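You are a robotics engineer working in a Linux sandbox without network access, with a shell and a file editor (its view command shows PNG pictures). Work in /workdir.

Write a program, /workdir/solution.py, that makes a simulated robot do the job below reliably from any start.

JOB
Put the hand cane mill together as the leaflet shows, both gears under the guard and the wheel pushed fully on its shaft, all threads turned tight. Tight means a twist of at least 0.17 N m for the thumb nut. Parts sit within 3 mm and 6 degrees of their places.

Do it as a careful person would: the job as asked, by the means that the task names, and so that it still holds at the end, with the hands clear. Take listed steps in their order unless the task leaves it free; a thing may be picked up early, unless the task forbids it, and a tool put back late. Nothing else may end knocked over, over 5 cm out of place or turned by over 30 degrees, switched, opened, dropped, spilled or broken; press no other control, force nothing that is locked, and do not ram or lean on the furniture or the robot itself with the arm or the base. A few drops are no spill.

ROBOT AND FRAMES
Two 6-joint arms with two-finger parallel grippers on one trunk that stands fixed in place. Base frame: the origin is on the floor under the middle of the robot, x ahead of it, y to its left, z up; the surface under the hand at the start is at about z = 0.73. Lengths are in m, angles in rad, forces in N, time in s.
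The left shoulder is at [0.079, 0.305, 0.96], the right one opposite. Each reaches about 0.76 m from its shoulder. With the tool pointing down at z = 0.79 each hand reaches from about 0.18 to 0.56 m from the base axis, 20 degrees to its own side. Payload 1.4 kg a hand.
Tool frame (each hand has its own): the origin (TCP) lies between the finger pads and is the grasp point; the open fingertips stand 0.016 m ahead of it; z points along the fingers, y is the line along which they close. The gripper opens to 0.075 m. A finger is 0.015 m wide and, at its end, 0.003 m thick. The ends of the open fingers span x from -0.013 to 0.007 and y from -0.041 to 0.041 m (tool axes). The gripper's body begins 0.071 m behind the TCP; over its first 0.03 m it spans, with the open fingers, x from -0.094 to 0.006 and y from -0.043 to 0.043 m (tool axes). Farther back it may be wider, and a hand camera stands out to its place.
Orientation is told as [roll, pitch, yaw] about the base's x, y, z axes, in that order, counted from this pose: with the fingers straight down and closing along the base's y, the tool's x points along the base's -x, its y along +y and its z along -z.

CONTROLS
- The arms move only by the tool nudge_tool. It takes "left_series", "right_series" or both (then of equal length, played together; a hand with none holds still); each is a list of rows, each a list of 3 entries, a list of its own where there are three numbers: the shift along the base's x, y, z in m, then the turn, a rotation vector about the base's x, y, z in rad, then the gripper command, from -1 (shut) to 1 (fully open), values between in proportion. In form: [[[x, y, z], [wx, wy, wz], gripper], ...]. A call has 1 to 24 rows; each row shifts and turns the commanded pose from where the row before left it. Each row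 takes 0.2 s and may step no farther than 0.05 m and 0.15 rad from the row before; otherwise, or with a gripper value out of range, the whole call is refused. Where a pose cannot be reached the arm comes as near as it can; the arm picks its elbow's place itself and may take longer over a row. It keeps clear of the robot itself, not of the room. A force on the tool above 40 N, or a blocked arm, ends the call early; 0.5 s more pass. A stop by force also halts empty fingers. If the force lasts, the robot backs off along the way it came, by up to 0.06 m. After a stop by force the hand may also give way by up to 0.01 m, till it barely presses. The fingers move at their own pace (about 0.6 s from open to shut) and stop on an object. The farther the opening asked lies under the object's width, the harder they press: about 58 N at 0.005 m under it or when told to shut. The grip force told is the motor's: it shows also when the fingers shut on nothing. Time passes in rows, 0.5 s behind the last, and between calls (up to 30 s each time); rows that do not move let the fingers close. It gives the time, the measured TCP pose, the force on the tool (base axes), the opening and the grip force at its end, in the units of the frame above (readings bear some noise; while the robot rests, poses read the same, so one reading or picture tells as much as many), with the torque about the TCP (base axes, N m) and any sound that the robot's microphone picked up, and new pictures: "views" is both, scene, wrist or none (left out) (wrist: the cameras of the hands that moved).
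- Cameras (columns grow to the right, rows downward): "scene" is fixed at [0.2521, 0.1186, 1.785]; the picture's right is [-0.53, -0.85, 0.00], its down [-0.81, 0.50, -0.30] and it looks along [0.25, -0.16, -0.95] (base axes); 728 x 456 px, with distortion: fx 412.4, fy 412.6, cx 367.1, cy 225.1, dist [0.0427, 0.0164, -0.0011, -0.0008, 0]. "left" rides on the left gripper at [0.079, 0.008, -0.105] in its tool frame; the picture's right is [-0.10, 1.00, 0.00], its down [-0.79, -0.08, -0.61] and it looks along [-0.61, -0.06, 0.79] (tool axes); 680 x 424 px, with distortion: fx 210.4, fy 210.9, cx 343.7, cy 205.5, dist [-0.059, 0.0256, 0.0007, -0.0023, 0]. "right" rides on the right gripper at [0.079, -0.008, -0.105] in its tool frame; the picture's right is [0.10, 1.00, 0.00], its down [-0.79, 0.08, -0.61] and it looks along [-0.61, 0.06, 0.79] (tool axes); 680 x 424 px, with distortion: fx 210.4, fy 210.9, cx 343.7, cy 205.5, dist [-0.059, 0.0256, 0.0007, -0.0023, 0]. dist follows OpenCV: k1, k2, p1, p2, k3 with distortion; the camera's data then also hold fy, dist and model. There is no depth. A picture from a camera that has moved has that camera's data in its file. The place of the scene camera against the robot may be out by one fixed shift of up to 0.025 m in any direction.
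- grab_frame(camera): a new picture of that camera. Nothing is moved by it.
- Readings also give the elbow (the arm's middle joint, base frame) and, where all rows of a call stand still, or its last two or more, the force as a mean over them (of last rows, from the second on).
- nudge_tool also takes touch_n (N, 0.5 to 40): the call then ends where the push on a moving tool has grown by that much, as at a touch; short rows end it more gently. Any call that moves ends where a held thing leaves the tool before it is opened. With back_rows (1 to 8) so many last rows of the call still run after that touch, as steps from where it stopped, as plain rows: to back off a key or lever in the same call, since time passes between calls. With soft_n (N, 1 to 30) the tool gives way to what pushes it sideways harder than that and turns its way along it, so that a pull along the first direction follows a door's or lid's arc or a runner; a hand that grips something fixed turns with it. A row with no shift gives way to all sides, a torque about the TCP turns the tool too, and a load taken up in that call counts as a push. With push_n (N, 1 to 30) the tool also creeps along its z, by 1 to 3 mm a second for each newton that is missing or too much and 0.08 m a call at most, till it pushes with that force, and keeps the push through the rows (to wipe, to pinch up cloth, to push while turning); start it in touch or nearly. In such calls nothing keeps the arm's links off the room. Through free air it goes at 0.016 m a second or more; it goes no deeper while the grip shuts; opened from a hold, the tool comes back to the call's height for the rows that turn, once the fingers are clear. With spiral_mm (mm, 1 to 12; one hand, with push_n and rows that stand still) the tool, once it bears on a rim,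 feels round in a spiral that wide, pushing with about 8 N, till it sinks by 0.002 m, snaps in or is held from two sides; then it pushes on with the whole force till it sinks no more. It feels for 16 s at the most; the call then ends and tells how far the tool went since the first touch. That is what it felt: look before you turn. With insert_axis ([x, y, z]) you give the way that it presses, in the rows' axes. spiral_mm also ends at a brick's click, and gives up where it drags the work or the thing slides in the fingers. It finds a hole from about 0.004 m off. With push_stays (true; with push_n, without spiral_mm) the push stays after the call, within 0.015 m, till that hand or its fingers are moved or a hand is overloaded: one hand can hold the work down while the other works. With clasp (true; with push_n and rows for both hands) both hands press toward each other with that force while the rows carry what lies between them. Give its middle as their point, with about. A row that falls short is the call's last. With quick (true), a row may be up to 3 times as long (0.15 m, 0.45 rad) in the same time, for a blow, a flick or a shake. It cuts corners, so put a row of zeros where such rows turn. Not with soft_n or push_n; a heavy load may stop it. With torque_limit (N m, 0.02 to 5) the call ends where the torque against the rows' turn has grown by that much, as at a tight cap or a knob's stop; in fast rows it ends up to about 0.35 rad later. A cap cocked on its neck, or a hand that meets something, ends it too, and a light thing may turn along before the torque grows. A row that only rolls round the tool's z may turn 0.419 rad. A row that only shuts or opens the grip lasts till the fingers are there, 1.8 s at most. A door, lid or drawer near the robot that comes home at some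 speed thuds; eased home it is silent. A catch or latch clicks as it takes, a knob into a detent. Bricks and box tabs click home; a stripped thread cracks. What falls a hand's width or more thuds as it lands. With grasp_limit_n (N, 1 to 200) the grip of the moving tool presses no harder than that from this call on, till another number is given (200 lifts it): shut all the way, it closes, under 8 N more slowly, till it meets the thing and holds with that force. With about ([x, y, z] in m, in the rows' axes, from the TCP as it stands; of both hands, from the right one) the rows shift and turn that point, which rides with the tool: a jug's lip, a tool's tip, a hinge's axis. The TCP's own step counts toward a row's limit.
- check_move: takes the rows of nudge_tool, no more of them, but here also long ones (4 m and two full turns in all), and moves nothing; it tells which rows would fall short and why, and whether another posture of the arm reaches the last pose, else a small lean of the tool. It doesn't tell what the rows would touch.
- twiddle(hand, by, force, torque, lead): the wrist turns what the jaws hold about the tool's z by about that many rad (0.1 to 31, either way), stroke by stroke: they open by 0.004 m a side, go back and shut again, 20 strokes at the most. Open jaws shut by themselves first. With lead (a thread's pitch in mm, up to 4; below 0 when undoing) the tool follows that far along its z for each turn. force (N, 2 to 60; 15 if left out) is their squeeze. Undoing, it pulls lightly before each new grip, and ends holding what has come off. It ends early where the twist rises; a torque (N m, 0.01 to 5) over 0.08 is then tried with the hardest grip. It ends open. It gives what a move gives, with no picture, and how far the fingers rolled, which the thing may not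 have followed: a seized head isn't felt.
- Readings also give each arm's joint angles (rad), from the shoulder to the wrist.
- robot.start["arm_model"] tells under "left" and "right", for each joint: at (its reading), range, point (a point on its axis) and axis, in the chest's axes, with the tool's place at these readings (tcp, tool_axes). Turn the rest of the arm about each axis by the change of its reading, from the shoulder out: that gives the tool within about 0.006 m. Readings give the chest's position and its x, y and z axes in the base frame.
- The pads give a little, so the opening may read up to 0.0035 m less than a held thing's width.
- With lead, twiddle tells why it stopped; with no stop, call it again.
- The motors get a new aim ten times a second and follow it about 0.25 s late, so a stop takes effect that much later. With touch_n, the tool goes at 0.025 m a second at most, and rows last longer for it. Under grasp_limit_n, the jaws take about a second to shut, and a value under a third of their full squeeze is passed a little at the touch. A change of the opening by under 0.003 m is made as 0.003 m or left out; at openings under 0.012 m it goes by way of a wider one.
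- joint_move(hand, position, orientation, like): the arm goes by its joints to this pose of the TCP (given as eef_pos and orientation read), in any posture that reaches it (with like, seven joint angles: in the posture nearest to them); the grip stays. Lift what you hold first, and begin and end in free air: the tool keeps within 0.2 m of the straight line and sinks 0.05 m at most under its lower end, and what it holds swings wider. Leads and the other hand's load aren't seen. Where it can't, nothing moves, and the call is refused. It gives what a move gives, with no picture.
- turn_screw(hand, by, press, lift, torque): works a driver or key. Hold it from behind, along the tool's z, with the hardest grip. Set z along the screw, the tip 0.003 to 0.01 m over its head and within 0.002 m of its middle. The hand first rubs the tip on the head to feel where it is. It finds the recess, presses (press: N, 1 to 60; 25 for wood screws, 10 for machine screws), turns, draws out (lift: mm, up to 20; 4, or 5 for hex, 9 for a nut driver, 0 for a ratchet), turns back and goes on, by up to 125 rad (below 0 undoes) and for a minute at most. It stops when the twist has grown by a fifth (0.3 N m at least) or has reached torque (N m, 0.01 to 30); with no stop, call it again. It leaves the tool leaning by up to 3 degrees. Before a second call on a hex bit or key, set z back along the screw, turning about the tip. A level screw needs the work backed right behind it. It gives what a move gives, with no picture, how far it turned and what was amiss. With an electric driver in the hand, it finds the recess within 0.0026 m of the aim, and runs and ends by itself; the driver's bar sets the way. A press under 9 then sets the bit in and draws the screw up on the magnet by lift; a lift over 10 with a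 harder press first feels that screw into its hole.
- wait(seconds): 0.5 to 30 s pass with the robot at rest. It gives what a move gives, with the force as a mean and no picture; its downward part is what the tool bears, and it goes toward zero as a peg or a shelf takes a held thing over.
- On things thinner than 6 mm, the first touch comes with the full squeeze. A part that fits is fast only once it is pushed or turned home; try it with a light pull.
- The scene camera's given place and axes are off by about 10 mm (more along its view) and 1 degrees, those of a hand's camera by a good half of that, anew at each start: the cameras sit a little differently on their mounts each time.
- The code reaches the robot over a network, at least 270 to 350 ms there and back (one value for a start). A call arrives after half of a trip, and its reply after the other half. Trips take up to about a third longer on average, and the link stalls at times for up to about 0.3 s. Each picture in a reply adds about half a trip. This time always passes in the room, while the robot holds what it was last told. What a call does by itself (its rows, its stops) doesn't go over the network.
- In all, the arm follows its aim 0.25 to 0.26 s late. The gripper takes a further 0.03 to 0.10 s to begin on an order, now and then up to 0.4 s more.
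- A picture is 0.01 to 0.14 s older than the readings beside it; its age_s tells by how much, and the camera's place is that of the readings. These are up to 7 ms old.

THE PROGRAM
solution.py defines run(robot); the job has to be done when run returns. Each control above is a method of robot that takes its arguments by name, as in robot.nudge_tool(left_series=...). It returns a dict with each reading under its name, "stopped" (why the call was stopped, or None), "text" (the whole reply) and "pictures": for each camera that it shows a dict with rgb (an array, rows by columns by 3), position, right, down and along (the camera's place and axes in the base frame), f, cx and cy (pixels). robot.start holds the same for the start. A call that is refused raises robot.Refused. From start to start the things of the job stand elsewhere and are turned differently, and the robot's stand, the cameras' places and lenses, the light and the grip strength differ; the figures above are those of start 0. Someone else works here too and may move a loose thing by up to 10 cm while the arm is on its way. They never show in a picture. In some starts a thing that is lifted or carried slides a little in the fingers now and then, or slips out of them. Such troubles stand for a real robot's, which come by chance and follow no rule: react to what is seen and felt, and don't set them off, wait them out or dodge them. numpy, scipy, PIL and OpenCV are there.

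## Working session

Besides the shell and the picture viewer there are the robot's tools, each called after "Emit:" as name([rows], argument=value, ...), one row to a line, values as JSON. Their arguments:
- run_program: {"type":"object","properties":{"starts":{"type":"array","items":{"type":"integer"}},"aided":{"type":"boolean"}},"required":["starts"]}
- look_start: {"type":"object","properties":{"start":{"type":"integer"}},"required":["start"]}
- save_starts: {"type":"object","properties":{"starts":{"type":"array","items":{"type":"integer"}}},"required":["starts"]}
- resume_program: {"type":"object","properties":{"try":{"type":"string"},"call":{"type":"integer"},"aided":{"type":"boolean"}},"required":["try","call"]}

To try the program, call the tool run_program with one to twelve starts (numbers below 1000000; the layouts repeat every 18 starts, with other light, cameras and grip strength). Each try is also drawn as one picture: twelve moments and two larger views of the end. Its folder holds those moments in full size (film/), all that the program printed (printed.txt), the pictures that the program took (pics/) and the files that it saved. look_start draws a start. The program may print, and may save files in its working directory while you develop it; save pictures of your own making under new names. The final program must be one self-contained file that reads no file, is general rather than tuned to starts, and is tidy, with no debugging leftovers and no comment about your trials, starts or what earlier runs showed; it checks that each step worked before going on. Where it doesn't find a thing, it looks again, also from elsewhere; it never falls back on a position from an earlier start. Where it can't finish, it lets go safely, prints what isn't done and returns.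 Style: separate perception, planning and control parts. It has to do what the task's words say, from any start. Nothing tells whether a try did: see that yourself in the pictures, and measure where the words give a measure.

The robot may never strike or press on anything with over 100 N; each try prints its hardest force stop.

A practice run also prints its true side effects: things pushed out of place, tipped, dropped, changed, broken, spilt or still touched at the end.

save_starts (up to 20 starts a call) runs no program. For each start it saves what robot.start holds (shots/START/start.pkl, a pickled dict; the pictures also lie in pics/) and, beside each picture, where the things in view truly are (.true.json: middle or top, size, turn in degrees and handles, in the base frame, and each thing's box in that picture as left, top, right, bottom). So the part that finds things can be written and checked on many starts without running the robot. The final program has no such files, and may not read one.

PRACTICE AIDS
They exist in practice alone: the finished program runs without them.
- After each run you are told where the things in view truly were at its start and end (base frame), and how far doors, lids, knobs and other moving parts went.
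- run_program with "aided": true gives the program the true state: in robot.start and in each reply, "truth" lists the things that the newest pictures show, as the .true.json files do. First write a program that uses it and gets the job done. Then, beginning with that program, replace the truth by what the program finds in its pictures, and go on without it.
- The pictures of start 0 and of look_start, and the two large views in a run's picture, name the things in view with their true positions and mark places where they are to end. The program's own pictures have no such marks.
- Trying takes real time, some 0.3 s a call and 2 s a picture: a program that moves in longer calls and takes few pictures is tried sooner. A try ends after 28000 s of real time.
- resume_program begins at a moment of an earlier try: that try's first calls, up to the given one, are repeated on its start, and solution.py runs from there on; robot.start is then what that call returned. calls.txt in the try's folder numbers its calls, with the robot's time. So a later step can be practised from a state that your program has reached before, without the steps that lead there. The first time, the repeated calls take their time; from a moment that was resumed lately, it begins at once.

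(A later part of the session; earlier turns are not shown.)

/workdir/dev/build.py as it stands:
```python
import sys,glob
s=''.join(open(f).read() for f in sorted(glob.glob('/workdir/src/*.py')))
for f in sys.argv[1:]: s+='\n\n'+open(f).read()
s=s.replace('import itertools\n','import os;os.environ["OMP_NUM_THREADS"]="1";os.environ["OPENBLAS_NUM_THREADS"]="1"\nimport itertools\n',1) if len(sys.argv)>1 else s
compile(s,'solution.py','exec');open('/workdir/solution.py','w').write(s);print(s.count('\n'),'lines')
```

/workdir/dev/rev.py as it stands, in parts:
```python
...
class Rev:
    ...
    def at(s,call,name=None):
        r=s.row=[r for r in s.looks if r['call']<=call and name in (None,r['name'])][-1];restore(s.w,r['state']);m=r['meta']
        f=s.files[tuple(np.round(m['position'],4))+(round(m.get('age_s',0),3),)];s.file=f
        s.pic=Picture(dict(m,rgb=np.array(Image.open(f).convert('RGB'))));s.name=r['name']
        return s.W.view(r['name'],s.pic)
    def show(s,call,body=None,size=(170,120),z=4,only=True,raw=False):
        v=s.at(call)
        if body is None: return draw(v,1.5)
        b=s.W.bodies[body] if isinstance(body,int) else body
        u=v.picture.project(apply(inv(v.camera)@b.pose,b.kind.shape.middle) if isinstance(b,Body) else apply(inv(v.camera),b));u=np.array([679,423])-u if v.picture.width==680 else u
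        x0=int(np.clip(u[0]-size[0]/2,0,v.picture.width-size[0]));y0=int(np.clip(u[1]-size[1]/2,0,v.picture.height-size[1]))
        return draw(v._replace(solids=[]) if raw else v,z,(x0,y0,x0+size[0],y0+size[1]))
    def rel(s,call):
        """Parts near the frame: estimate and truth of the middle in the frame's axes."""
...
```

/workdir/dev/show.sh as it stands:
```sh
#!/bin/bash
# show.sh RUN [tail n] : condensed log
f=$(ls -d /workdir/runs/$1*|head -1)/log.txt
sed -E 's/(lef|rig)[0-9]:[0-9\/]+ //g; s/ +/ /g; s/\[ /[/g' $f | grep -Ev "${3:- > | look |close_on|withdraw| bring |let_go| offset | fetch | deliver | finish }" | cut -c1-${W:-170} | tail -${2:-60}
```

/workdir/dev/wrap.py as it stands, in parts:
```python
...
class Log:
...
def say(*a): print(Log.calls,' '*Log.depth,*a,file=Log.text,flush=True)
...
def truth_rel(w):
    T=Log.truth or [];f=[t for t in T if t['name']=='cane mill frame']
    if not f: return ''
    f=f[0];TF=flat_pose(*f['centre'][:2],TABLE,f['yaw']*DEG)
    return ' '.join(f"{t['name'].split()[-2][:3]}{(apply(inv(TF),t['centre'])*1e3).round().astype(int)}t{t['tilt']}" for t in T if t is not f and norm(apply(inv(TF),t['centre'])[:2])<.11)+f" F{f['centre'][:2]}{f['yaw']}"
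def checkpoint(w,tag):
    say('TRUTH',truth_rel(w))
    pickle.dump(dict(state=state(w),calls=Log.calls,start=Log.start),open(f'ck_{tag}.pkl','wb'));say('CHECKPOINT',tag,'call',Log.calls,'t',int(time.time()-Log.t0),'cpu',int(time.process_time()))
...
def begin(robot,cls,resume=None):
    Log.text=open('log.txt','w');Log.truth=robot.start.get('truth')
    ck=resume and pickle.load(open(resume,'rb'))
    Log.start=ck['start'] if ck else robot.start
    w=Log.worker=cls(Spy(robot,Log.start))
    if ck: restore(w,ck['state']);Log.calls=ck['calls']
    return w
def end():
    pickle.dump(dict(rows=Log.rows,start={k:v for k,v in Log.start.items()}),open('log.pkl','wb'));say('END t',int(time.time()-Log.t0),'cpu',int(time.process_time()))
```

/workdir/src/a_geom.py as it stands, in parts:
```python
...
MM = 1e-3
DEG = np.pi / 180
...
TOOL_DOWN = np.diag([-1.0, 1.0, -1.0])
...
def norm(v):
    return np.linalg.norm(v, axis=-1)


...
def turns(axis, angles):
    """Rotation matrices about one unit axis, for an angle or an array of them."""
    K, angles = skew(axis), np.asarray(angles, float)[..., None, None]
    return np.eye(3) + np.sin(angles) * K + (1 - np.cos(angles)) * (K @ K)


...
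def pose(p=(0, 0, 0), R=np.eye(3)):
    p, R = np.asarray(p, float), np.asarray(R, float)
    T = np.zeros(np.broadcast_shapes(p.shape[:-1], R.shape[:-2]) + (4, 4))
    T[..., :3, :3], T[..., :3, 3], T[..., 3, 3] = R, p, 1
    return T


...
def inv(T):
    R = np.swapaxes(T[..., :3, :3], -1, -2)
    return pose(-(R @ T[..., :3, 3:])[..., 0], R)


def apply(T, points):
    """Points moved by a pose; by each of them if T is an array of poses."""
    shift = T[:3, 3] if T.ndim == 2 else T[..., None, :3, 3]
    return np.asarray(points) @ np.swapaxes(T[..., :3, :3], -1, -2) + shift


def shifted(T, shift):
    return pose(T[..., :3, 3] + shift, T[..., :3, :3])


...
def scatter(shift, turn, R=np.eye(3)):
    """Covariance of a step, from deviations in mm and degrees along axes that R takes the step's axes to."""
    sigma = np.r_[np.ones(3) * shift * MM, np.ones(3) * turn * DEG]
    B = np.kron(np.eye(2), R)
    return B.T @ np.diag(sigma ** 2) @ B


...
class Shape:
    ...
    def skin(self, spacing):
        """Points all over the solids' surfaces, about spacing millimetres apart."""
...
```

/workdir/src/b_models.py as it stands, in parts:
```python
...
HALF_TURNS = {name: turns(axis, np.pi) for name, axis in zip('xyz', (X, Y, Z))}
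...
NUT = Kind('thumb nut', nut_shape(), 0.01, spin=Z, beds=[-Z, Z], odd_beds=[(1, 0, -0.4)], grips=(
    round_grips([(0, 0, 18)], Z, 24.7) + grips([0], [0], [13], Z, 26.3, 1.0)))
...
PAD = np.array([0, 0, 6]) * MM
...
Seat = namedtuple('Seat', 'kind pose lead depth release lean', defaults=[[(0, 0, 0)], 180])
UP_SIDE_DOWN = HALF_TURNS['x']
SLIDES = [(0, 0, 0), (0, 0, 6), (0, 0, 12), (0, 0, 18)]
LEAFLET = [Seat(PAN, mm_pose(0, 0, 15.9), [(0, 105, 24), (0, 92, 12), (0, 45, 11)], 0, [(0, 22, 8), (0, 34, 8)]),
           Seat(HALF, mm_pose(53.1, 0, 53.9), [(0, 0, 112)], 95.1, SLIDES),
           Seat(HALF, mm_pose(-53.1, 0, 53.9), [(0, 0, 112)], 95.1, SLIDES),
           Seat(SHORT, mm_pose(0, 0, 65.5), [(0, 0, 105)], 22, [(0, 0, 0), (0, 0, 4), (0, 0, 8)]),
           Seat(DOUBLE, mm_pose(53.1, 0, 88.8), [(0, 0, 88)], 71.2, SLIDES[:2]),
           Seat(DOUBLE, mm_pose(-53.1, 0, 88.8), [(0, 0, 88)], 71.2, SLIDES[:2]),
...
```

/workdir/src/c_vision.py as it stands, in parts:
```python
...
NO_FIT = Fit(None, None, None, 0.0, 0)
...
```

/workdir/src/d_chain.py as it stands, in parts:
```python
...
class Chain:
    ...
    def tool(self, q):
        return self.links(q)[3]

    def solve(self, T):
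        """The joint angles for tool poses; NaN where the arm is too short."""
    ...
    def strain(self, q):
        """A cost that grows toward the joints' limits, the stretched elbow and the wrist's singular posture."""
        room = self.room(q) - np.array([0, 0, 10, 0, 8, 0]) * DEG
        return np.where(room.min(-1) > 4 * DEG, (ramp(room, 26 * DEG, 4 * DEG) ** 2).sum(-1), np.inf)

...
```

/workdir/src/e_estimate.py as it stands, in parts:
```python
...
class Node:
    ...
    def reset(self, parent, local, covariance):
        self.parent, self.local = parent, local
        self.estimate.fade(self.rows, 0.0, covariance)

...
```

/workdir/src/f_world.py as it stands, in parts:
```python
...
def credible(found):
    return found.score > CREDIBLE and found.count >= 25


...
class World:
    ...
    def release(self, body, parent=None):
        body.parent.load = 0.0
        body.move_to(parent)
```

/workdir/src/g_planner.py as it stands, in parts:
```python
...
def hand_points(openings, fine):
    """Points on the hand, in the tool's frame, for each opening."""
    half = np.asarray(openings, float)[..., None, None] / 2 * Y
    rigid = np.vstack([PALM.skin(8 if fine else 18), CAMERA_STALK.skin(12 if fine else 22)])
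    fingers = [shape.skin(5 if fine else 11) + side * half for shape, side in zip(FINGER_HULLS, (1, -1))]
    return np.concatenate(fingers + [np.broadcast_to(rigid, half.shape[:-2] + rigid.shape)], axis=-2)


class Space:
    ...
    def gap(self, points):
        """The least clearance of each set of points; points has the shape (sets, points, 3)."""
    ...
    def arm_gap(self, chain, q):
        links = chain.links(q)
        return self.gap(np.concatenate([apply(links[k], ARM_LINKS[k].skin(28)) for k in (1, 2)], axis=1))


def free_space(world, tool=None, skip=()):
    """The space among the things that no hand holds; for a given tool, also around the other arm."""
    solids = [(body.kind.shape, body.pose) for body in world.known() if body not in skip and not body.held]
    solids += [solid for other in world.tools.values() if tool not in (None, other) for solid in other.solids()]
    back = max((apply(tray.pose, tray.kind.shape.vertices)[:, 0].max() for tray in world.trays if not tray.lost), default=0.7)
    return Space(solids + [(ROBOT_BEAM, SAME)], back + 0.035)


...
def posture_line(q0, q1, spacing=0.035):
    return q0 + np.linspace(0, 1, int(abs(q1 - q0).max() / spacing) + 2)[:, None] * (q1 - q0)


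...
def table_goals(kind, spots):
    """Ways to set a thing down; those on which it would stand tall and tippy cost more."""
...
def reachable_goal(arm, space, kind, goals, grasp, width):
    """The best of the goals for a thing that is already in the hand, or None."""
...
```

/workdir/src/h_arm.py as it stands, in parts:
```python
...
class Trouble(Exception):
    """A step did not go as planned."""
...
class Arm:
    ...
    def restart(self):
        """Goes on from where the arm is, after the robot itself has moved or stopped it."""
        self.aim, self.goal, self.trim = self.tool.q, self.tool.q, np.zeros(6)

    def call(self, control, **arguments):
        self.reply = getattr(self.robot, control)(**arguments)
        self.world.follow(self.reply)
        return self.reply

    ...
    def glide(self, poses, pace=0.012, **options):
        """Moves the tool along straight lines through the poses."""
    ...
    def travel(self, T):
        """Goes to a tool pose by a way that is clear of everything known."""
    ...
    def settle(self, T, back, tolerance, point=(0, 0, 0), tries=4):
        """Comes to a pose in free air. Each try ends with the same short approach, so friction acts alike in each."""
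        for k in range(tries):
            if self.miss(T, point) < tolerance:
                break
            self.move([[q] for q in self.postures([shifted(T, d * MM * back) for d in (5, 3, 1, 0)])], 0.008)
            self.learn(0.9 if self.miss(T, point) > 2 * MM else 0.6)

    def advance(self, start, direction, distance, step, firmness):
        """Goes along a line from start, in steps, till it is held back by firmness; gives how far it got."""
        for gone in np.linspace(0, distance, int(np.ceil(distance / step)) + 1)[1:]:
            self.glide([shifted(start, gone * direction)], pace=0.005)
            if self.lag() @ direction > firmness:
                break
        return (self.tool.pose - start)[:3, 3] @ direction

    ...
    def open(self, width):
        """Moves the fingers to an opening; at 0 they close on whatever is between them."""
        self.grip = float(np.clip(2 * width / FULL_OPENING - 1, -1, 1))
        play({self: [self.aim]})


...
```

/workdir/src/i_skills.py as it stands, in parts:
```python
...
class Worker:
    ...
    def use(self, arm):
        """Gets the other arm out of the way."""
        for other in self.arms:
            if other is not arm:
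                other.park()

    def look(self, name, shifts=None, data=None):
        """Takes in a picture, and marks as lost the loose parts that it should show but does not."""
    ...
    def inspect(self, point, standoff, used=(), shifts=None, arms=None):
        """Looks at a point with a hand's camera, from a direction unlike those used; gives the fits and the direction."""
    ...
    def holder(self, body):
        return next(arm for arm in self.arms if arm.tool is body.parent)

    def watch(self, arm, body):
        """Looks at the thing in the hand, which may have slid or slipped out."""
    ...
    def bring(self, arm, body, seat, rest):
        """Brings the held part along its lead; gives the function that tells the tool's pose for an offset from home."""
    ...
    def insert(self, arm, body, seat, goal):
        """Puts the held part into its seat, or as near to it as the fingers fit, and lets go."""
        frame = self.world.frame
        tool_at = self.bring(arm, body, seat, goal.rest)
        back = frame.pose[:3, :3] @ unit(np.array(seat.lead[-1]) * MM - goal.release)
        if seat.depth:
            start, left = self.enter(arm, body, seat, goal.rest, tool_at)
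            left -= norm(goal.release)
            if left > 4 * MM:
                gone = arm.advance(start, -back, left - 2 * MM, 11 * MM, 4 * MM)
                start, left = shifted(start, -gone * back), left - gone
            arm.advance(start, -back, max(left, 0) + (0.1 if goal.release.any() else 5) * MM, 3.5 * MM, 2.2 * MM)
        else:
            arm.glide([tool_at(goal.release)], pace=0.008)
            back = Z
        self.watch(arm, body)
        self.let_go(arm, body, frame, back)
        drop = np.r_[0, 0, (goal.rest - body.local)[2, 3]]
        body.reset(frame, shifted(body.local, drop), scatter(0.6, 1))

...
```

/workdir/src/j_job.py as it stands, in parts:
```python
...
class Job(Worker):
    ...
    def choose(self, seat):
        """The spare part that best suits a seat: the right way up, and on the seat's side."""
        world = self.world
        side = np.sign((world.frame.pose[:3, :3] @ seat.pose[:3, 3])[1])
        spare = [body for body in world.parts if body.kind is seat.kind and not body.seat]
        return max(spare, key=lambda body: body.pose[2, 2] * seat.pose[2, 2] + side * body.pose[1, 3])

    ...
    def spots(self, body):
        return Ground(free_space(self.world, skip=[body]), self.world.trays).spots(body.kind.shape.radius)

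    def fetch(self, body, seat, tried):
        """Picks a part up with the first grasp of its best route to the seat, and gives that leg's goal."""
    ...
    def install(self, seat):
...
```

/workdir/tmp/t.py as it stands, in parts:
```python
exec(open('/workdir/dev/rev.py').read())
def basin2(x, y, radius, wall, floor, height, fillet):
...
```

```bash
cd /workdir; W=150 dev/show.sh 012_start1 200 ' > | look |close_on|withdraw| bring |let_go| offset | fetch | deliver | finish | install | insert |inspect|TRUTH| = '; tail -2 runs/012_start1/log.txt | head -1; grep TRUTH runs/012_start1/log.txt | tail -1
```

```text
0 survey
6 _turn_frame_right
6 search feed_chute10 [551.3 187.5 730. ] 0.32
6 -> fit 0.72/396 [509.6 249.4 736.5] [0. -0.1 1. ]
13 _turn_frame_right
18 search feed_chute10 [524. 246. 775.] 0.03
18 -> fit 0.69/177 [511.4 252.8 736.2] [-0. -0. 1.]
18 CHECKPOINT survey call 18 t 29 cpu 14
18 place_frame
59 CHECKPOINT 0 call 59 t 77 cpu 20
59 route L 3.3
59 pick juice_pan8 left w2 g[3. -48.6 20.2] z[-50 0 -87] seat
94 OFFSET juice pan [1.9 35.8 4.4] 4.4
94 push juice_pan8 [380.6 26.2 759.4] [-862.3 -506.3 -0.1]
113 OFFSET juice pan [1.3 0.9 1.7] 0.8
113 push juice_pan8 [389.7 11. 759.4] [-862.3 -506.3 -0.2]
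128 OFFSET juice pan [2.5 -0.5 0.9] 2.0
128 CHECKPOINT 1 call 128 t 135 cpu 26
128 route R 2.2
128 pick half_bearing11 right w23 g[0. -13.5 10.8] z[0 74 -67] seat
147 enter right half_bearing11 half bearing 
180 OFFSET half bearing [0.3 -0.3 0.4] 0.3
180 CHECKPOINT 2 call 180 t 189 cpu 31
180 route L 3.4
180 pick half_bearing3 left w23 g[0. 7.8 12.7] z[0 21 -98] seat
194 TROUBLE pick the fingers did not close well on the half bearing
194 recover
194 route L 5.0
194 pick half_bearing3 left w23 g[0. 7.8 12.7] z[0 21 -98] seat
206 TROUBLE pick the fingers did not close well on the half bearing
206 recover
206 route LL 5.9
206 pick half_bearing3 left w23 g[0. -4.5 10.8] z[0 74 -67] to [330. 390. 741.8]
219 set_down left half_bearing3 
231 route L 1.8
231 pick half_bearing3 left w23 g[0. -12.5 11.7] z[0 59 -81] seat
250 enter left half_bearing3 half bearing 
280 OFFSET half bearing [0.3 0.2 -0. ] 2.0
280 CHECKPOINT 3 call 280 t 289 cpu 44
280 route L 0.4
280 pick short_roller7 left w45 g[-8.9 0. 5.7] z[31 0 -95] seat
299 enter left short_roller7 short roller 
320 OFFSET short roller [-0.3 0.5 0.9] 0.2
320 CHECKPOINT 4 call 320 t 335 cpu 51
320 route R 0.8
320 pick double_bearing12 right w23 g[0. -2.4 23.3] z[0 41 -91] seat
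343 enter right double_bearing12 double bearing 
378 OFFSET double bearing [0.5 2.7 -0.8] 0.7
378 route L 1.3
378 pick double_bearing12 left w23 g[0. -3.5 22.7] z[0 59 -81] seat
398 enter left double_bearing12 double bearing 
496 OFFSET double bearing [-1.1 -1.6 0.1] 1.7
496 CHECKPOINT 5 call 496 t 526 cpu 65
496 route L 0.8
496 pick double_bearing4 left w23 g[-0. 0.6 23.8] z[0 -10 -99] seat
519 enter left double_bearing4 double bearing 
555 OFFSET double bearing [-1.1 0.7 0.2] 0.6
555 CHECKPOINT 6 call 555 t 590 cpu 69
555 locate long_roller15
560 search long_roller15 [511.4 -280.9 767. ] 0.15
560 -> fit 0.72/224 [511.6 -273.3 766.7] [-0. 0.4 0.9]
560 route R 0.4
560 pick long_roller15 right w45 g[2.4 1.4 5.3] z[-41 -24 -88] seat
580 enter right long_roller15 long roller 
611 OFFSET long roller [0.5 -0.1 -0.4] 1.0
611 CHECKPOINT 7 call 611 t 645 cpu 78
611 locate half_bearing13
614 search half_bearing13 [431.6 -317.5 748.3] 0.15
614 -> fit 0.66/79 [433.3 -318.6 748.5] [-0. 0. -1.]
614 route R 1.6
614 pick half_bearing13 right w23 g[-0. 10.9 -12.5] z[0 -31 95] seat
632 enter right half_bearing13 half bearing 
661 OFFSET half bearing [0.2 -1.8 0.6] 1.3
661 CHECKPOINT 8 call 661 t 694 cpu 83
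661 route L 3.4
661 pick half_bearing5 left w23 g[-0. 10.9 -12.5] z[0 -31 95] seat
681 enter left half_bearing5 half bearing 
701 OFFSET half bearing [0.2 0.4 0.1] 1.4
701 CHECKPOINT 9 call 701 t 737 cpu 87
701 locate top_plate16
705 search top_plate16 [623.3 -375. 746.8] 0.15
705 -> fit 0.82/221 [624.2 -375.3 736.5] [-0. -0. 1.]
705 route R 0.5
705 pick top_plate16 right w11 g[-3. 0. 25.2] z[50 0 -87] seat
722 !! nudge_tool stopped in row 6 (right hand): the held thing left the tool; the commanded pose is now the measured one [] 
722 recover
722 locate top_plate16
725 search top_plate16 [586.8 -263.7 846.4] 0.15
725 -> fit 0.77/174 [605.4 -305. 741.3] [0.1 0.1 1. ]
725 route R 1.7
725 pick top_plate16 right w11 g[-4. 0. 24.5] z[67 0 -74] seat
744 enter right top_plate16 top plate 
773 OFFSET top plate [-2.8 0.4 11.3] 11.1
773 route L 0.3
773 pick top_plate16 left w11 g[1.2 -0. 25.9] z[-21 0 -98] seat
792 enter left top_plate16 top plate 
813 OFFSET top plate [0.1 -0.3 0.5] 0.4
813 CHECKPOINT 10 call 813 t 841 cpu 99
813 END t 842 cpu 99
813  CHECKPOINT 10 call 813 t 841 cpu 99
813  TRUTH jui[ 3 -1 26]t0 hal[-52   1  54]t0 dou[-53   0  89]t0 hal[-52  -1 124]t180 hal[54  0 54]t0 dou[54  0 89]t0 hal[ 54   0 124]t180 sho[-5  0 66]t90 lon[  9   1 112]t90 top[  1   0 148]t0 F[0.335, -0.002]-63.0
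```

```bash
cd /workdir && W=150 dev/show.sh 012_start3 200 ' > | look |close_on|withdraw| bring |let_go| offset | fetch | deliver | finish | install | insert |inspect|TRUTH| = '; grep TRUTH runs/012_start3/log.txt | tail -1
```

```text
0 survey
6 _turn_frame_right
6 search half_bearing3 [560.5 177.2 730.1] 0.32
6 -> fit 0.56/295 [504.8 172. 740.8] [-0. -0. 1.]
6 search feed_chute10 [560.5 177.2 730.1] 0.32
6 -> fit 0.65/298 [675.4 173. 744.8] [-1. -0. 0.1]
13 _turn_frame_right
19 search feed_chute10 [658. 207. 752.] 0.03
19 -> fit 0.69/143 [673.5 178.7 746. ] [-1. -0. 0.1]
19 CHECKPOINT survey call 19 t 31 cpu 14
19 place_frame
92 CHECKPOINT 0 call 92 t 115 cpu 27
92 route LL 6.1
92 pick juice_pan8 left w2 g[41.3 -19.5 19.9] z[0 59 -81] to [340. 210. 730.]
107 set_down left juice_pan8 
117 route L 1.0
117 pick juice_pan8 left w2 g[-0.6 48.6 21. ] z[10 0 -99] seat
148 OFFSET juice pan [-2.8 30.3 6.6] 3.8
148 push juice_pan8 [378.6 23. 759.3] [-866.6 -499.1 0.7]
167 OFFSET juice pan [1.8 1.3 2.1] 5.2
167 push juice_pan8 [387.6 7.5 759.3] [-866.8 -498.6 0.6]
183 OFFSET juice pan [2.8 -1. 0.4] 1.6
183 push juice_pan8 [369.7 38.7 759.2] [-867. -498.3 0.3]
200 OFFSET juice pan [2.7 -1.2 -0.2] 2.0
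200 push juice_pan8 [378.6 23.3 759.2] [-866.9 -498.4 0.3]
213 route inf
213 recover
214 OFFSET juice pan [1.8 -1. 1.1] 1.0
214 CHECKPOINT 1 call 214 t 218 cpu 40
214 route R 2.1
214 pick half_bearing11 right w23 g[0. -13.5 10.8] z[0 74 -67] seat
234 enter right half_bearing11 half bearing 
260 OFFSET half bearing [-0.2 0.5 -0. ] 0.9
260 CHECKPOINT 2 call 260 t 263 cpu 45
260 route LL 7.5
260 pick half_bearing3 left w40 g[2.4 -0. 12.3] z[-41 0 -91] to [340. 170. 741.8]
275 set_down left half_bearing3 
288 route L 1.8
288 pick half_bearing3 left w23 g[0. -12.5 11.7] z[0 59 -81] seat
306 enter left half_bearing3 half bearing 
331 OFFSET half bearing [0. 0.4 0.1] 0.7
331 CHECKPOINT 3 call 331 t 336 cpu 52
331 route L 0.5
331 pick short_roller7 left w45 g[-8.9 -1.5 5.5] z[31 25 -92] seat
353 enter left short_roller7 short roller 
372 OFFSET short roller [0.1 1.2 0.3] 1.9
372 CHECKPOINT 4 call 372 t 382 cpu 60
372 route R 0.8
372 pick double_bearing12 right w23 g[0. -1.9 23.6] z[0 31 -95] seat
394 enter right double_bearing12 double bearing 
420 OFFSET double bearing [0.1 0.4 0.2] 1.2
420 CHECKPOINT 5 call 420 t 431 cpu 65
420 route L 0.8
420 pick double_bearing4 left w23 g[0. -2.4 23.3] z[0 41 -91] seat
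443 enter left double_bearing4 double bearing 
475 OFFSET double bearing [-0.2 0.9 0.1] 0.3
475 CHECKPOINT 6 call 475 t 490 cpu 71
475 route R 0.4
475 pick long_roller15 right w45 g[1.9 1.5 5.5] z[-31 -25 -92] seat
497 enter right long_roller15 long roller 
522 OFFSET long roller [-0. 0.3 -0.6] 1.4
522 CHECKPOINT 7 call 522 t 543 cpu 77
522 route R 1.5
522 pick half_bearing13 right w23 g[-0. 10.9 -12.5] z[0 -31 95] seat
542 enter right half_bearing13 half bearing 
556 OFFSET half bearing [0.2 0.3 0.5] 1.1
556 CHECKPOINT 8 call 556 t 577 cpu 81
556 route L 3.2
556 pick half_bearing5 left w23 g[-0. 10.9 -12.5] z[0 -31 95] seat
571 set_down left half_bearing5 
583 route L 3.5
583 pick half_bearing5 left w23 g[0. 6. -12.] z[0 50 87] seat
603 enter left half_bearing5 half bearing 
630 OFFSET half bearing [-0.3 0.6 0.2] 0.9
630 CHECKPOINT 9 call 630 t 649 cpu 89
630 route R 0.6
630 pick top_plate16 right w11 g[-4. 0. 24.5] z[67 0 -74] seat
653 enter right top_plate16 top plate 
684 OFFSET top plate [0.4 0.1 0. ] 0.1
684 CHECKPOINT 10 call 684 t 701 cpu 94
684 END t 701 cpu 94
684  TRUTH jui[ 2 -1 26]t0 hal[-53   1  54]t0 dou[-53   1  89]t0 hal[-53   1 124]t180 hal[53  0 54]t0 dou[53  0 89]t0 hal[ 53   0 124]t180 sho[-6  1 66]t90 lon[  6   1 112]t90 top[  0   0 148]t0 F[0.338, -0.005]-61.0
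```

```bash
cd /workdir
cat > dev/ex10.py <<'E'
RESUME='/workdir/runs/012_start3/ck_10.pkl'
def run(robot):
    w=begin(robot,Job,RESUME);W=w.world
    try:
        seat=LEAFLET[10];body=w.choose(seat)
        goal=w.fetch(body,seat,[]);arm=w.holder(body)
        tool_at=w.bring(arm,body,seat,goal.rest);nose=np.zeros(3)
        hover=16.5*MM*Z
        for _ in range(3):
            arm.settle(tool_at(hover),Z,.4*MM,apply(body.local,nose));w.watch(arm,body)
        def rep(t): L=inv(W.frame.pose)@body.pose;say(t,L[:3,3]*1e3,L[:3,2],'TRUTH',[x for x in truth_rel(w).split('t0') if 'thu' in x],[t for t in Log.truth if t['name']=='thumb nut'])
        rep('hover');checkpoint(w,'hover')
        g=arm.advance(tool_at(hover),-Z,12*MM,1.5*MM,3*MM);say('gone',g*1e3);w.watch(arm,body);rep('down')
        for by in (3.1,6.3,12.6):
            r=arm.call('twiddle',hand=arm.side,by=by,lead=1.0,torque=0.3);say(r['text'].replace('\n',' | ')[:1500]);arm.restart()
            say('tool',(inv(W.frame.pose)@arm.tool.pose)[:3,3]*1e3,arm.tool.opening,arm.tool.q/DEG)
            w.look(arm.side);rep('tw')
    except Exception as e: say(traceback.format_exc());print('failed',e)
    finally: end()
E
python dev/build.py dev/wrap.py dev/ex10.py; head -3 runs/012_start3/calls.txt; sed -n '683,686p' runs/012_start3/calls.txt | cut -c1-200
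```

```text
2446 lines
1 9.6 s nudge_tool
2 9.9 s grab_frame
3 12.9 s nudge_tool
683 1246.3 s nudge_tool
684 1246.7 s grab_frame
```

Emit:
resume_program(try="012_start3", call=684, aided=true)

```text
start 3: the program ran to its end; ended at 1480 s after 50 calls; force stops 0; side effects: none; picture: runs/013_start3/film.png
truly, at the start (base frame, m): cane mill frame middle [0.525, 0.016, 0.809], turned 70.0 degrees; juice pan middle [0.685, 0.405, 0.746], turned -90.0 degrees; half bearing middle [0.509, 0.172, 0.742], turned -93.0 degrees; double bearing middle [0.492, 0.305, 0.759], turned -90.0 degrees; half bearing middle [0.492, 0.37, 0.748], turned -90.0 degrees; half bearing middle [0.47, -0.202, 0.748], turned -86.0 degrees; double bearing middle [0.474, -0.266, 0.759], turned -86.0 degrees; half bearing middle [0.479, -0.331, 0.748], turned -86.0 degrees; short roller middle [0.571, 0.386, 0.767], turned 180.0 degrees; long roller middle [0.555, -0.288, 0.767], turned -176.0 degrees; gear guard middle [0.7, 0.268, 0.808], turned -90.0 degrees; mill top plate middle [0.676, -0.372, 0.747], turned 4.0 degrees; hand wheel middle [0.67, -0.229, 0.765], turned 64.0 degrees; feed chute middle [0.658, 0.207, 0.752], turned 105.0 degrees; thumb nut middle [0.492, 0.435, 0.749], turned -90.0 degrees; thumb nut middle [0.484, -0.396, 0.749], turned -86.0 degrees
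truly, at the end (base frame, m): cane mill frame middle [0.338, -0.005, 0.809], turned -61.0 degrees; juice pan middle [0.338, -0.007, 0.756], turned -61.0 degrees; half bearing middle [0.313, 0.042, 0.784], turned -61.0 degrees; double bearing middle [0.313, 0.042, 0.819], turned -61.0 degrees; half bearing middle [0.313, 0.042, 0.854], turned 119.0 degrees; half bearing middle [0.364, -0.051, 0.784], turned -61.0 degrees; double bearing middle [0.364, -0.051, 0.819], turned -62.0 degrees; half bearing middle [0.364, -0.051, 0.854], turned -62.0 degrees; short roller middle [0.336, 0.001, 0.796], turned 29.0 degrees; long roller middle [0.342, -0.01, 0.842], turned -151.0 degrees; gear guard middle [0.7, 0.268, 0.808], turned -90.0 degrees; mill top plate middle [0.338, -0.005, 0.878], turned 119.0 degrees; hand wheel middle [0.67, -0.229, 0.765], turned 64.0 degrees; feed chute middle [0.658, 0.207, 0.752], turned 105.0 degrees; thumb nut middle [0.492, 0.435, 0.749], turned -90.0 degrees; thumb nut middle [0.385, -0.04, 0.891], turned 21.0 degrees
```

```bash
cd /workdir; sed -E 's/(lef|rig)[0-9]:[0-9\/]+ //g; s/ +/ /g; s/\[ /[/g; s/\{.name.: .thumb nut., .centre.: .0.492[^}]*\}//; s/.size.: [^]]*\]//g' runs/013_start3/log.txt | grep -v '!!' | awk '$1>=712' | cut -c1-1300
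```

```text
712 > r 5 p [385. -33.9 915.1] lag [0.1 0.2 0.5] [0.2 -0.1 -0.1] F [0.3 -0.1 0.2] w 23.0
713 > r 5 p [385.4 -34.7 914.8] lag [-0.3 1. 0.8] [0.1 -0. -0. ] F [2. 2.4 0.4] w 23.0
714 look right fra0:72/203 lon15:59/24 top16:74/247 han17:64/23 *thu14:63/67
715 > r 5 p [385.4 -34.1 915.2] lag [-0.3 0.3 0.4] [0. -0.1 -0.1] F [1.1 0.1 -0.2] w 23.0
716 > r 5 p [385.5 -34.1 914.6] lag [-0.4 0.3 1. ] [-0. 0. 0.] F [2. 1. 0.] w 23.0
717 > r 5 p [385.2 -33.9 916.2] lag [-0.1 0.1 -0.6] [-0.1 0.1 -0.1] F [1.9 1.2 0.8] w 23.0
718 > r 5 p [384.9 -33.7 915.6] lag [0.1 -0.1 -0. ] [-0.1 0.1 -0.1] F [1.6 1.6 0.3] w 23.0
719 look right fra0:71/203 lon15:56/26 top16:76/247 han17:67/25 *thu14:64/66
719 hover [53.5 24.2 161.8] [-0. -0. 1.] TRUTH [' thu[53 24 174]t1 F[0.338, -0.005]-61.0'] [, {'name': 'thumb nut', 'centre': [0.385, -0.04, 0.904], , 'yaw': -106.0, 'tilt': 1, 'foot_top_z': [0.891, 0.918]}]
719 TRUTH jui[2 -1 26]t0 hal[-53 1 54]t0 dou[-53 1 89]t0 hal[-53 1 124]t180 hal[53 0 54]t0 dou[53 0 89]t0 hal[53 0 124]t180 sho[-6 1 66]t90 lon[6 1 112]t90 top[0 0 148]t0 thu[53 24 174]t1 F[0.338, -0.005]-61.0
719 CHECKPOINT hover call 719 t 519 cpu 6
720 > r 2 p [385.6 -33.4 914.2] lag [-0.5 -0.3 -0.1] [-0. 0.1 0.1] F [-2.1 -1.3 -0.4] w 23.0
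721 > r 2 p [386. -33.4 913.4] lag [-0.9 -0.3 -0.8] [0. -0. 0.1] F [-1.5 -0.4 0.5] w 23.0
722 > r 2 p [386.2 -33.4 912.7] lag [-1.1 -0.3 -1.6] [0. -0. 0.1] F [0.4 -0.5 0.3] w 23.0
723 > r 2 p [384.9 -33.9 909.7] lag [0.2 0.2 -0.1] [0.1 -0.2 0.1] F [0.9 0.3 1.1] w 23.0
724 > r 2 p [385. -33.6 909.2] lag [0.1 -0.2 -1.1] [0.1 -0.2 0.1] F [-2.3 -0.6 0.5] w 23.0
725 > r 2 p [385. -33.9 907.8] lag [0.1 0.1 -1.2] [0. -0.1 0.1] F [0.6 0.3 0.1] w 23.0
726 > r 2 p [385.6 -33.5 906.8] lag [-0.5 -0.3 -1.7] [0. -0.1 0.1] F [0.3 0.3 -0.4] w 23.0
727 > r 2 p [384.9 -33.6 905.4] lag [0.2 -0.2 -1.8] [0. -0.2 0.2] F [3. 1.8 4. ] w 23.0
727 gone 10.2515906112981
728 look right fra0:73/195 top16:78/240 han17:74/21 *thu14:68/66
728 down [53.3 24.3 151.3] [0. 0. 1.] TRUTH [' thu[53 24 164]'] [, {'name': 'thumb nut', 'centre': [0.385, -0.04, 0.894], , 'yaw': -106.0, 'tilt': 0, 'foot_top_z': [0.881, 0.908]}]
729 clock: 1355.7 | left_eef_pos: [0.2993, 0.4173, 0.9689] | left_orientation: [0.047, -0.028, -0.037] | left_ft_force: [1.0, 0.4, 0.2] | left_mean force: [-0.08, -0.15, 0.12] | left_torque: [0.01, 0.02, 0.01] | left_grip_width: 0.0364 | left_grasp_force: 0.0 | left_joint angles: [-0.37, 0.089, 0.0, 1.773, 1.236, 1.602, -0.407] | left_elbow: [0.1001, 0.3159, 1.2229] | right_eef_pos: [0.3852, -0.0418, 0.9039] | right_orientation: [-0.028, 0.0, -0.98] | right_ft_force: [2.0, 1.2, 0.1] | right_mean force: [2.05, 1.54, 0.04] | right_torque: [-0.01, 0.01, 0.02] | right_grip_width: 0.0367 | right_grasp_force: 0.2 | right_joint angles: [0.565, 0.607, 0.0, 1.333, 1.229, 1.571, 1.545] | right_elbow: [0.204, -0.2092, 1.1771] | chest position: [-0.0, 0.0, 0.9601] | chest axes: [[1.0, 0.0, 0.0], [0.0, 1.0, 0.0], [0.0, 0.0, 1.0]] | fingers rolled: 3.107 | strokes: 4
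729 tool [52.8 24.8 174.6] 0.0367 [-32.4 34.8 76.4 70.4 90. -88.5]
730 look right fra0:66/148 top16:71/247 thu14:68/95 lef1:44/158
730 tw [51.9 24.4 150.8] [-0. 0. 1.] TRUTH [' thu[53 24 164]'] [, {'name': 'thumb nut', 'centre': [0.385, -0.04, 0.894], , 'yaw': 79.0, 'tilt': 0, 'foot_top_z': [0.88, 0.907]}]
731 clock: 1416.5 | left_eef_pos: [0.2992, 0.4171, 0.9689] | left_orientation: [0.047, -0.028, -0.035] | left_ft_force: [0.5, -0.3, -0.4] | left_mean force: [0.17, -0.18, -0.09] | left_torque: [0.0, 0.0, 0.0] | left_grip_width: 0.0364 | left_grasp_force: 0.0 | left_joint angles: [-0.37, 0.089, 0.0, 1.773, 1.236, 1.602, -0.407] | left_elbow: [0.1001, 0.3159, 1.2229] | right_eef_pos: [0.3854, -0.043, 0.8977] | right_orientation: [-0.03, 0.002, -0.951] | right_ft_force: [-0.3, 0.8, 0.1] | right_mean force: [-0.1, 0.11, -0.72] | right_torque: [0.01, 0.0, -0.02] | right_grip_width: 0.037 | right_grasp_force: 0.1 | right_joint angles: [0.562, 0.616, 0.0, 1.344, 1.211, 1.571, 1.513] | right_elbow: [0.2059, -0.208, 1.175] | chest position: [-0.0, 0.0, 0.9601] | chest axes: [[1.0, 0.0, 0.0], [0.0, 1.0, 0.0], [0.0, 0.0, 1.0]] | fingers rolled: 6.178 | strokes: 7
731 tool [53.4 24. 168.2] 0.037 [-32.2 35.4 77. 69.4 90. -86.7]
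732 look right fra0:77/110 top16:69/238 thu14:34/84 han17:76/22 lef1:52/175
732 tw [52.8 24.2 144.4] [0. 0. 1.] TRUTH [' thu[53 24 163]'] [, {'name': 'thumb nut', 'centre': [0.385, -0.04, 0.893], , 'yaw': 87.0, 'tilt': 0, 'foot_top_z': [0.879, 0.906]}]
733 clock: 1479.0 | left_eef_pos: [0.299, 0.4171, 0.9688] | left_orientation: [0.045, -0.028, -0.035] | left_ft_force: [-0.2, 0.2, -1.2] | left_mean force: [0.02, 0.14, -0.18] | left_torque: [0.04, -0.01, -0.02] | left_grip_width: 0.0364 | left_grasp_force: 0.0 | left_joint angles: [-0.37, 0.089, 0.0, 1.773, 1.236, 1.602, -0.405] | left_elbow: [0.1001, 0.3159, 1.2229] | right_eef_pos: [0.3841, -0.0414, 0.8909] | right_orientation: [-0.028, 0.0, -1.1] | right_ft_force: [2.0, 1.0, 0.3] | right_mean force: [1.7, 1.06, -0.1] | right_torque: [-0.01, 0.0, 0.04] | right_grip_width: 0.0378 | right_grasp_force: 0.0 | right_joint angles: [0.567, 0.592, 0.0, 1.41, 1.168, 1.567, 1.667] | right_elbow: [0.2009, -0.21, 1.1792] | chest position: [-0.0, 0.0, 0.9601] | chest axes: [[1.0, 0.0, 0.0], [0.0, 1.0, 0.0], [0.0, 0.0, 1.0]] | fingers rolled: 7.522 | strokes: 7
733 tool [51.3 23.9 161.5] 0.0378 [-32.5 33.9 80.8 66.9 90.2 -95.5]
734 look right fra0:73/130 top16:76/250 jui8:87/32 thu14:22/84
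734 tw [51.6 23.7 137.4] [0. 0. 1.] TRUTH [' thu[53 24 161]'] [, {'name': 'thumb nut', 'centre': [0.385, -0.04, 0.891], , 'yaw': 21.0, 'tilt': 0, 'foot_top_z': [0.878, 0.905]}]
734 END t 598 cpu 7
```

```bash
cd /workdir && python - <<'E'
import pickle
L=pickle.load(open('runs/013_start3/log.pkl','rb'))
for r in L['rows']:
    if r['kind']=='twiddle': print({k:v for k,v in r['reply'].items() if not k.startswith(('left','right','chest','truth','text'))}, r['reply']['text'][-150:])
E
cat > dev/ed.py <<'E'
def sub(f,a,b,n=1):
    f='/workdir/src/'+f if '/' not in f else f
    s=open(f).read();assert a in s,(f,a);open(f,'w').write(s.replace(a,b,n))
def cut(f,a,b,new):
    f='/workdir/src/'+f if '/' not in f else f
    s=open(f).read();i=s.index(a);j=s.index(b,i) if b else len(s);open(f,'w').write(s[:i]+new+s[j:])
def add(f,new): open('/workdir/src/'+f,'a').write(new)
E
python - <<'E'
import sys;sys.path.insert(0,'/workdir/dev')
from ed import *
add('g_planner.py','''

def twisting_pose(arms, point):
    """The arm and the pose, pointing straight down with its pads at the point, that leave the wrist most room to roll."""
    tools = pose(point + PAD, turns(Z, np.arange(0, 360, 5) * DEG) @ TOOL_DOWN)
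    postures = [arm.chain.solve(tools) for arm in arms]
    costs = np.array([arm.chain.strain(q) + np.nan_to_num(abs(q[:, 5]) + 0.2 * norm(q - arm.tool.q))
                      for arm, q in zip(arms, postures)])
    a, k = np.unravel_index(costs.argmin(), costs.shape)
    return arms[a], tools[k]
''')
add('i_skills.py','''
    def tighten(self, body, seat):
        """Screws a nut that stands on its stud down till it is tight. The hand is set anew for each spell of turning."""
        frame = self.world.frame
        for _ in range(12):
            knob = apply(frame.pose, np.r_[seat.pose[:2, 3], body.local[2, 3] + 23 * MM])
            arm, T = twisting_pose(self.arms, knob)
            above = inv(frame.pose) @ shifted(T, 24 * MM * Z)
            self.use(arm)
            arm.open(0.038)
            arm.travel(frame.pose @ above)
            if not credible(self.look(arm.side, {body: [scatter((0.1, 0.1, 2), 0.1)]}).get(body, NO_FIT)):
                raise Trouble('the thumb nut is not on its stud')
            T = frame.pose @ pose(np.r_[seat.pose[:2, 3], body.local[2, 3] + 23 * MM] + PAD, above[:3, :3])
            arm.glide([T])
            arm.settle(T, Z, 0.8 * MM)
            reply = arm.call('twiddle', hand=arm.side, by=9.0, lead=THREAD_PITCH, torque=NUT_TORQUE)
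            say('TW', reply['stopped'], reply['text'].split('fingers rolled')[-1].replace('\\n', ' | '), body.local[2, 3] * 1e3, (inv(frame.pose) @ arm.tool.pose)[:3, 3] * 1e3, arm.tool.q[5] / DEG)
            arm.restart()
            sunk = min(reply['fingers rolled'] / (2 * np.pi) * THREAD_PITCH * MM, body.local[2, 3] - seat.pose[2, 3])
            body.reset(frame, pose(np.r_[seat.pose[:2, 3], body.local[2, 3] - sunk]), scatter((0.1, 0.1, 0.6), 0.1))
            arm.glide([shifted(arm.tool.pose, 28 * MM * Z)])
            if reply['stopped']:
                return True
''')
sub('b_models.py',"UP_SIDE_DOWN = HALF_TURNS['x']\n","UP_SIDE_DOWN = HALF_TURNS['x']\nTHREAD_PITCH, NUT_TORQUE = 1.0, 0.28\n")
sub('j_job.py','''        frame = self.world.frame
        for aside in''','''        frame = self.world.frame
        if seat.kind is NUT:
            self.tighten(body, seat)
        for aside in''')
sub('i_skills.py','''        drop = np.r_[0, 0, (goal.rest - body.local)[2, 3]]
''','''        drop = np.r_[0, 0, (goal.rest - body.local)[2, 3]] * goal.release.any()
''')
E
cat > dev/ex10.py <<'E'
RESUME='/workdir/runs/012_start3/ck_10.pkl'
def run(robot):
    w=begin(robot,Job,RESUME);W=w.world
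    try:
        for k in range(10,14): checkpoint(w,k);w.install(LEAFLET[k])
        checkpoint(w,14)
        p=apply(W.frame.pose,np.array([90,0,111.5])*MM);used=[]
        for k in range(3): used.append(w.inspect(p,.07,used)[1])
    except Exception as e: say(traceback.format_exc());print('failed',e)
    finally: end()
E
python dev/build.py dev/wrap.py dev/ex10.py
```

```text
{'stopped': None, 'clock': 1355.7, 'fingers rolled': 3.107, 'strokes': 4}  -0.2092, 1.1771]
chest position: [-0.0, 0.0, 0.9601]
chest axes: [[1.0, 0.0, 0.0], [0.0, 1.0, 0.0], [0.0, 0.0, 1.0]]
fingers rolled: 3.107
strokes: 4
{'stopped': None, 'clock': 1416.5, 'fingers rolled': 6.178, 'strokes': 7} 9, -0.208, 1.175]
chest position: [-0.0, 0.0, 0.9601]
chest axes: [[1.0, 0.0, 0.0], [0.0, 1.0, 0.0], [0.0, 0.0, 1.0]]
fingers rolled: 6.178
strokes: 7
{'stopped': None, 'clock': 1479.0, 'fingers rolled': 7.522, 'strokes': 7} 9, -0.21, 1.1792]
chest position: [-0.0, 0.0, 0.9601]
chest axes: [[1.0, 0.0, 0.0], [0.0, 1.0, 0.0], [0.0, 0.0, 1.0]]
fingers rolled: 7.522
strokes: 7
2474 lines
```

Emit:
resume_program(try="012_start3", call=684, aided=true)

```text
start 3: the program ran to its end; ended at 2182 s after 204 calls; force stops 0; side effects: cm chute is still touched; picture: runs/014_start3/film.png
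truly, at the start (base frame, m): cane mill frame middle [0.525, 0.016, 0.809], turned 70.0 degrees; juice pan middle [0.685, 0.405, 0.746], turned -90.0 degrees; half bearing middle [0.509, 0.172, 0.742], turned -93.0 degrees; double bearing middle [0.492, 0.305, 0.759], turned -90.0 degrees; half bearing middle [0.492, 0.37, 0.748], turned -90.0 degrees; half bearing middle [0.47, -0.202, 0.748], turned -86.0 degrees; double bearing middle [0.474, -0.266, 0.759], turned -86.0 degrees; half bearing middle [0.479, -0.331, 0.748], turned -86.0 degrees; short roller middle [0.571, 0.386, 0.767], turned 180.0 degrees; long roller middle [0.555, -0.288, 0.767], turned -176.0 degrees; gear guard middle [0.7, 0.268, 0.808], turned -90.0 degrees; mill top plate middle [0.676, -0.372, 0.747], turned 4.0 degrees; hand wheel middle [0.67, -0.229, 0.765], turned 64.0 degrees; feed chute middle [0.658, 0.207, 0.752], turned 105.0 degrees; thumb nut middle [0.492, 0.435, 0.749], turned -90.0 degrees; thumb nut middle [0.484, -0.396, 0.749], turned -86.0 degrees
truly, at the end (base frame, m): cane mill frame middle [0.338, -0.005, 0.809], turned -61.0 degrees; juice pan middle [0.338, -0.007, 0.756], turned -61.0 degrees; half bearing middle [0.313, 0.042, 0.784], turned -61.0 degrees; double bearing middle [0.313, 0.042, 0.819], turned -61.0 degrees; half bearing middle [0.364, -0.051, 0.784], turned -61.0 degrees; double bearing middle [0.364, -0.051, 0.819], turned -62.0 degrees; half bearing middle [0.364, -0.051, 0.854], turned -62.0 degrees; short roller middle [0.336, 0.001, 0.796], turned 29.0 degrees; long roller middle [0.342, -0.01, 0.842], turned -151.0 degrees; gear guard middle [0.7, 0.268, 0.808], turned -90.0 degrees; mill top plate middle [0.338, -0.005, 0.878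], turned 119.0 degrees; hand wheel middle [0.67, -0.229, 0.765], turned 64.0 degrees; feed chute middle [0.656, 0.208, 0.788], turned 107.0 degrees; thumb nut middle [0.292, 0.03, 0.888], turned 67.0 degrees; thumb nut middle [0.385, -0.04, 0.888], turned -150.0 degrees; first mill tray middle [0.605, 0.34, 0.749], turned -90.0 degrees
the left arm finds no free way
the left arm finds no free way
the left arm finds no free way
the left arm finds no free way
the left arm finds no free way
the left arm finds no free way
the left arm finds no free way
the left arm finds no free way
the left arm finds no free way
the left arm finds no free way
the left arm finds no free way
the left arm finds no free way
the left arm finds no free way
failed the feed chute could not be put in
```

```bash
cd /workdir; W=220 dev/show.sh 014_start3 200 ' > | look |close_on|withdraw| bring |let_go| offset | fetch | deliver | finish | install | insert |inspect| = |!!|TRUTH' | head -50; python - <<'E'
import pickle
L=pickle.load(open('runs/014_start3/log.pkl','rb'))
for r in L['rows']:
    if r['kind']=='twiddle': print({k:v for k,v in r['reply'].items() if not k.startswith(('left','right','chest','truth','text'))}, r['reply']['text'][:r['reply']['text'].index('clock')])
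E
cat runs/014_start3/printed.txt | tail -3
```

```text
684 CHECKPOINT 10 call 684 t 0 cpu 0
684 route R 0.6
684 pick thumb_nut14 right w25 g[-0. -0. 24.] z[0 0 -100] seat
705 enter right thumb_nut14 thumb nut 
721 tighten thumb_nut14 thumb nut
730 TW None : 6.423 | strokes: 7 151.12064676274522 [53.8 23.2 171.5] -87.71002572490393
738 TW None : 6.877 | strokes: 8 150.73885260495024 [52.8 24.5 173.1] -89.3964976351013
748 TW None : 7.837 | strokes: 9 149.88130466724493 [51.5 24. 172.4] -89.62270136894013
757 TW None : 9.006 | strokes: 8 148.70314385821504 [51.7 24.2 170.8] -84.33978347439499
767 TW None : 9.006 | strokes: 8 147.41800693377823 [51.5 24.9 167.6] -83.49232215499285
777 TW the twist at the wrist rose to the torque asked for : 3.089 | strokes: 4 | stopped: the twist at the wrist rose to the torque asked for 146.07415830363468 [52.4 23.7 171.5] -49.99309091057837
779 OFFSET thumb nut [-0. -0. 0.5] 0.0
779 CHECKPOINT 11 call 779 t 272 cpu 10
779 route L 0.4
779 pick thumb_nut6 left w25 g[0. -0. 24.] z[0 0 -100] seat
803 enter left thumb_nut6 thumb nut 
826 tighten thumb_nut6 thumb nut
835 TW None : 9.006 | strokes: 5 150.6082736932011 [-51.4 -23.3 186.9] 22.638293475912853
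845 TW None : 9.006 | strokes: 5 149.4294295995711 [-51.4 -22. 186.1] 21.74915073611092
855 TW None : 9.006 | strokes: 5 148.17124914442113 [-52.2 -23.1 185.4] 21.73541328509605
865 TW None : 9.006 | strokes: 5 146.84666580231126 [-51.4 -22.5 182.7] 22.05208892251131
873 TW the twist at the wrist rose to the torque asked for : 2.827 | strokes: 5 | stopped: the twist at the wrist rose to the torque asked for 145.36184442484074 [-48.8 -25.2 174.1] -13.705799804001922
875 OFFSET thumb nut [-0. 0. -0.2] 0.0
875 CHECKPOINT 12 call 875 t 462 cpu 16
875 route LRL 10.6
875 pick feed_chute10 left w18 g[-18.5 34. 69.2] z[74 -67 0] to [211.8 -269. 734.9]
888 set_down left feed_chute10 
888 TROUBLE set_down the left arm finds no free way
888 recover
888 set_down left feed_chute10 
888 TROUBLE set_down the left arm finds no free way
888 recover
888 set_down left feed_chute10 
888 TROUBLE set_down the left arm finds no free way
888 recover
888 set_down left feed_chute10 
888 TROUBLE set_down the left arm finds no free way
888 recover
888 set_down left feed_chute10 
888 TROUBLE set_down the left arm finds no free way
888 recover
888 set_down left feed_chute10 
888 TROUBLE set_down the left arm finds no free way
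888 recover
888 set_down left feed_chute10 
888 TROUBLE set_down the left arm finds no free way
888 recover
888 set_down left feed_chute10 
888 TROUBLE set_down the left arm finds no free way
888 recover
{'stopped': None, 'clock': 1412.1, 'fingers rolled': 6.423, 'strokes': 7} 
{'stopped': None, 'clock': 1485.9, 'fingers rolled': 6.877, 'strokes': 8} 
{'stopped': None, 'clock': 1569.5, 'fingers rolled': 7.837, 'strokes': 9} 
{'stopped': None, 'clock': 1646.8, 'fingers rolled': 9.006, 'strokes': 8} 
{'stopped': None, 'clock': 1734.6, 'fingers rolled': 9.006, 'strokes': 8} 
{'stopped': 'the twist at the wrist rose to the torque asked for', 'clock': 1781.9, 'fingers rolled': 3.089, 'strokes': 4} 
{'stopped': None, 'clock': 1929.4, 'fingers rolled': 9.006, 'strokes': 5} 
{'stopped': None, 'clock': 1985.9, 'fingers rolled': 9.006, 'strokes': 5} 
{'stopped': None, 'clock': 2042.8, 'fingers rolled': 9.006, 'strokes': 5} 
{'stopped': None, 'clock': 2100.2, 'fingers rolled': 9.006, 'strokes': 5} 
{'stopped': 'the twist at the wrist rose to the torque asked for', 'clock': 2150.7, 'fingers rolled': 2.827, 'strokes': 5} 
the left arm finds no free way
the left arm finds no free way
failed the feed chute could not be put in
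```

```bash
cd /workdir && grep -v ' > ' runs/014_start3/log.txt | tail -22 | head -4 | cut -c1-200; cat > tmp/t.py <<'E'
exec(open('/workdir/dev/rev.py').read())
r=Rev('014_start3');r.at(888);w=r.w;W=r.W;b=W.bodies[10];arm=w.arms[0]
print(arm.tool.posture/DEG,arm.tool.pose[:3,3],w.arms[1].tool.pose[:3,3])
space=free_space(W,skip=[b]);goals=table_goals(b.kind,w.spots(b))
g=reachable_goal(arm,space,b.kind,goals,inv(b.local),arm.held_width);T=g.way[0]@inv(b.local);q=arm.chain.solve(T);print(T,q/DEG)
sp=free_space(W,arm.tool);pts=np.vstack([hand_points(arm.tool.opening,False),apply(b.local,b.kind.shape.skin(8))])
Q=posture_line(arm.tool.posture,q,.15);print(sp.gap(apply(arm.chain.tool(Q),pts))*1e3,sp.arm_gap(arm.chain,Q)*1e3)
print([s[:2] for s in w.spots(b)])
E
python tmp/t.py
```

```text
888    set_down left feed_chute10 
888     TROUBLE set_down the left arm finds no free way
888    TROUBLE deliver the left arm finds no free way
888   recover
[ 11.41  51.32  76.55  16.1  113.2   18.52] [0.62 0.24 0.81] [ 0.33 -0.21  0.97]
[[ 0.49  0.85 -0.2   0.28]
 [ 0.58 -0.49 -0.65 -0.25]
 [-0.65  0.2  -0.73  0.8 ]
 [ 0.    0.    0.    1.  ]] [ 63.31  58.71  64.23  23.28  62.07 -52.47]
[ 3.33 24.   24.   24.   23.91 18.84  5.57 -3.13 -6.16  8.26] [24.   24.   24.   24.   24.   24.   24.   -2.28 -3.22 -2.45]
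[array([ 0.35, -0.19]), array([0.34, 0.2 ]), array([ 0.34, -0.3 ]), array([0.34, 0.31]), array([0.45, 0.12]), array([ 0.25, -0.16]), array([0.25, 0.15]), array([0.29, 0.41]), array([0.25, 0.26]), array([ 0.25, -0.26])]
```

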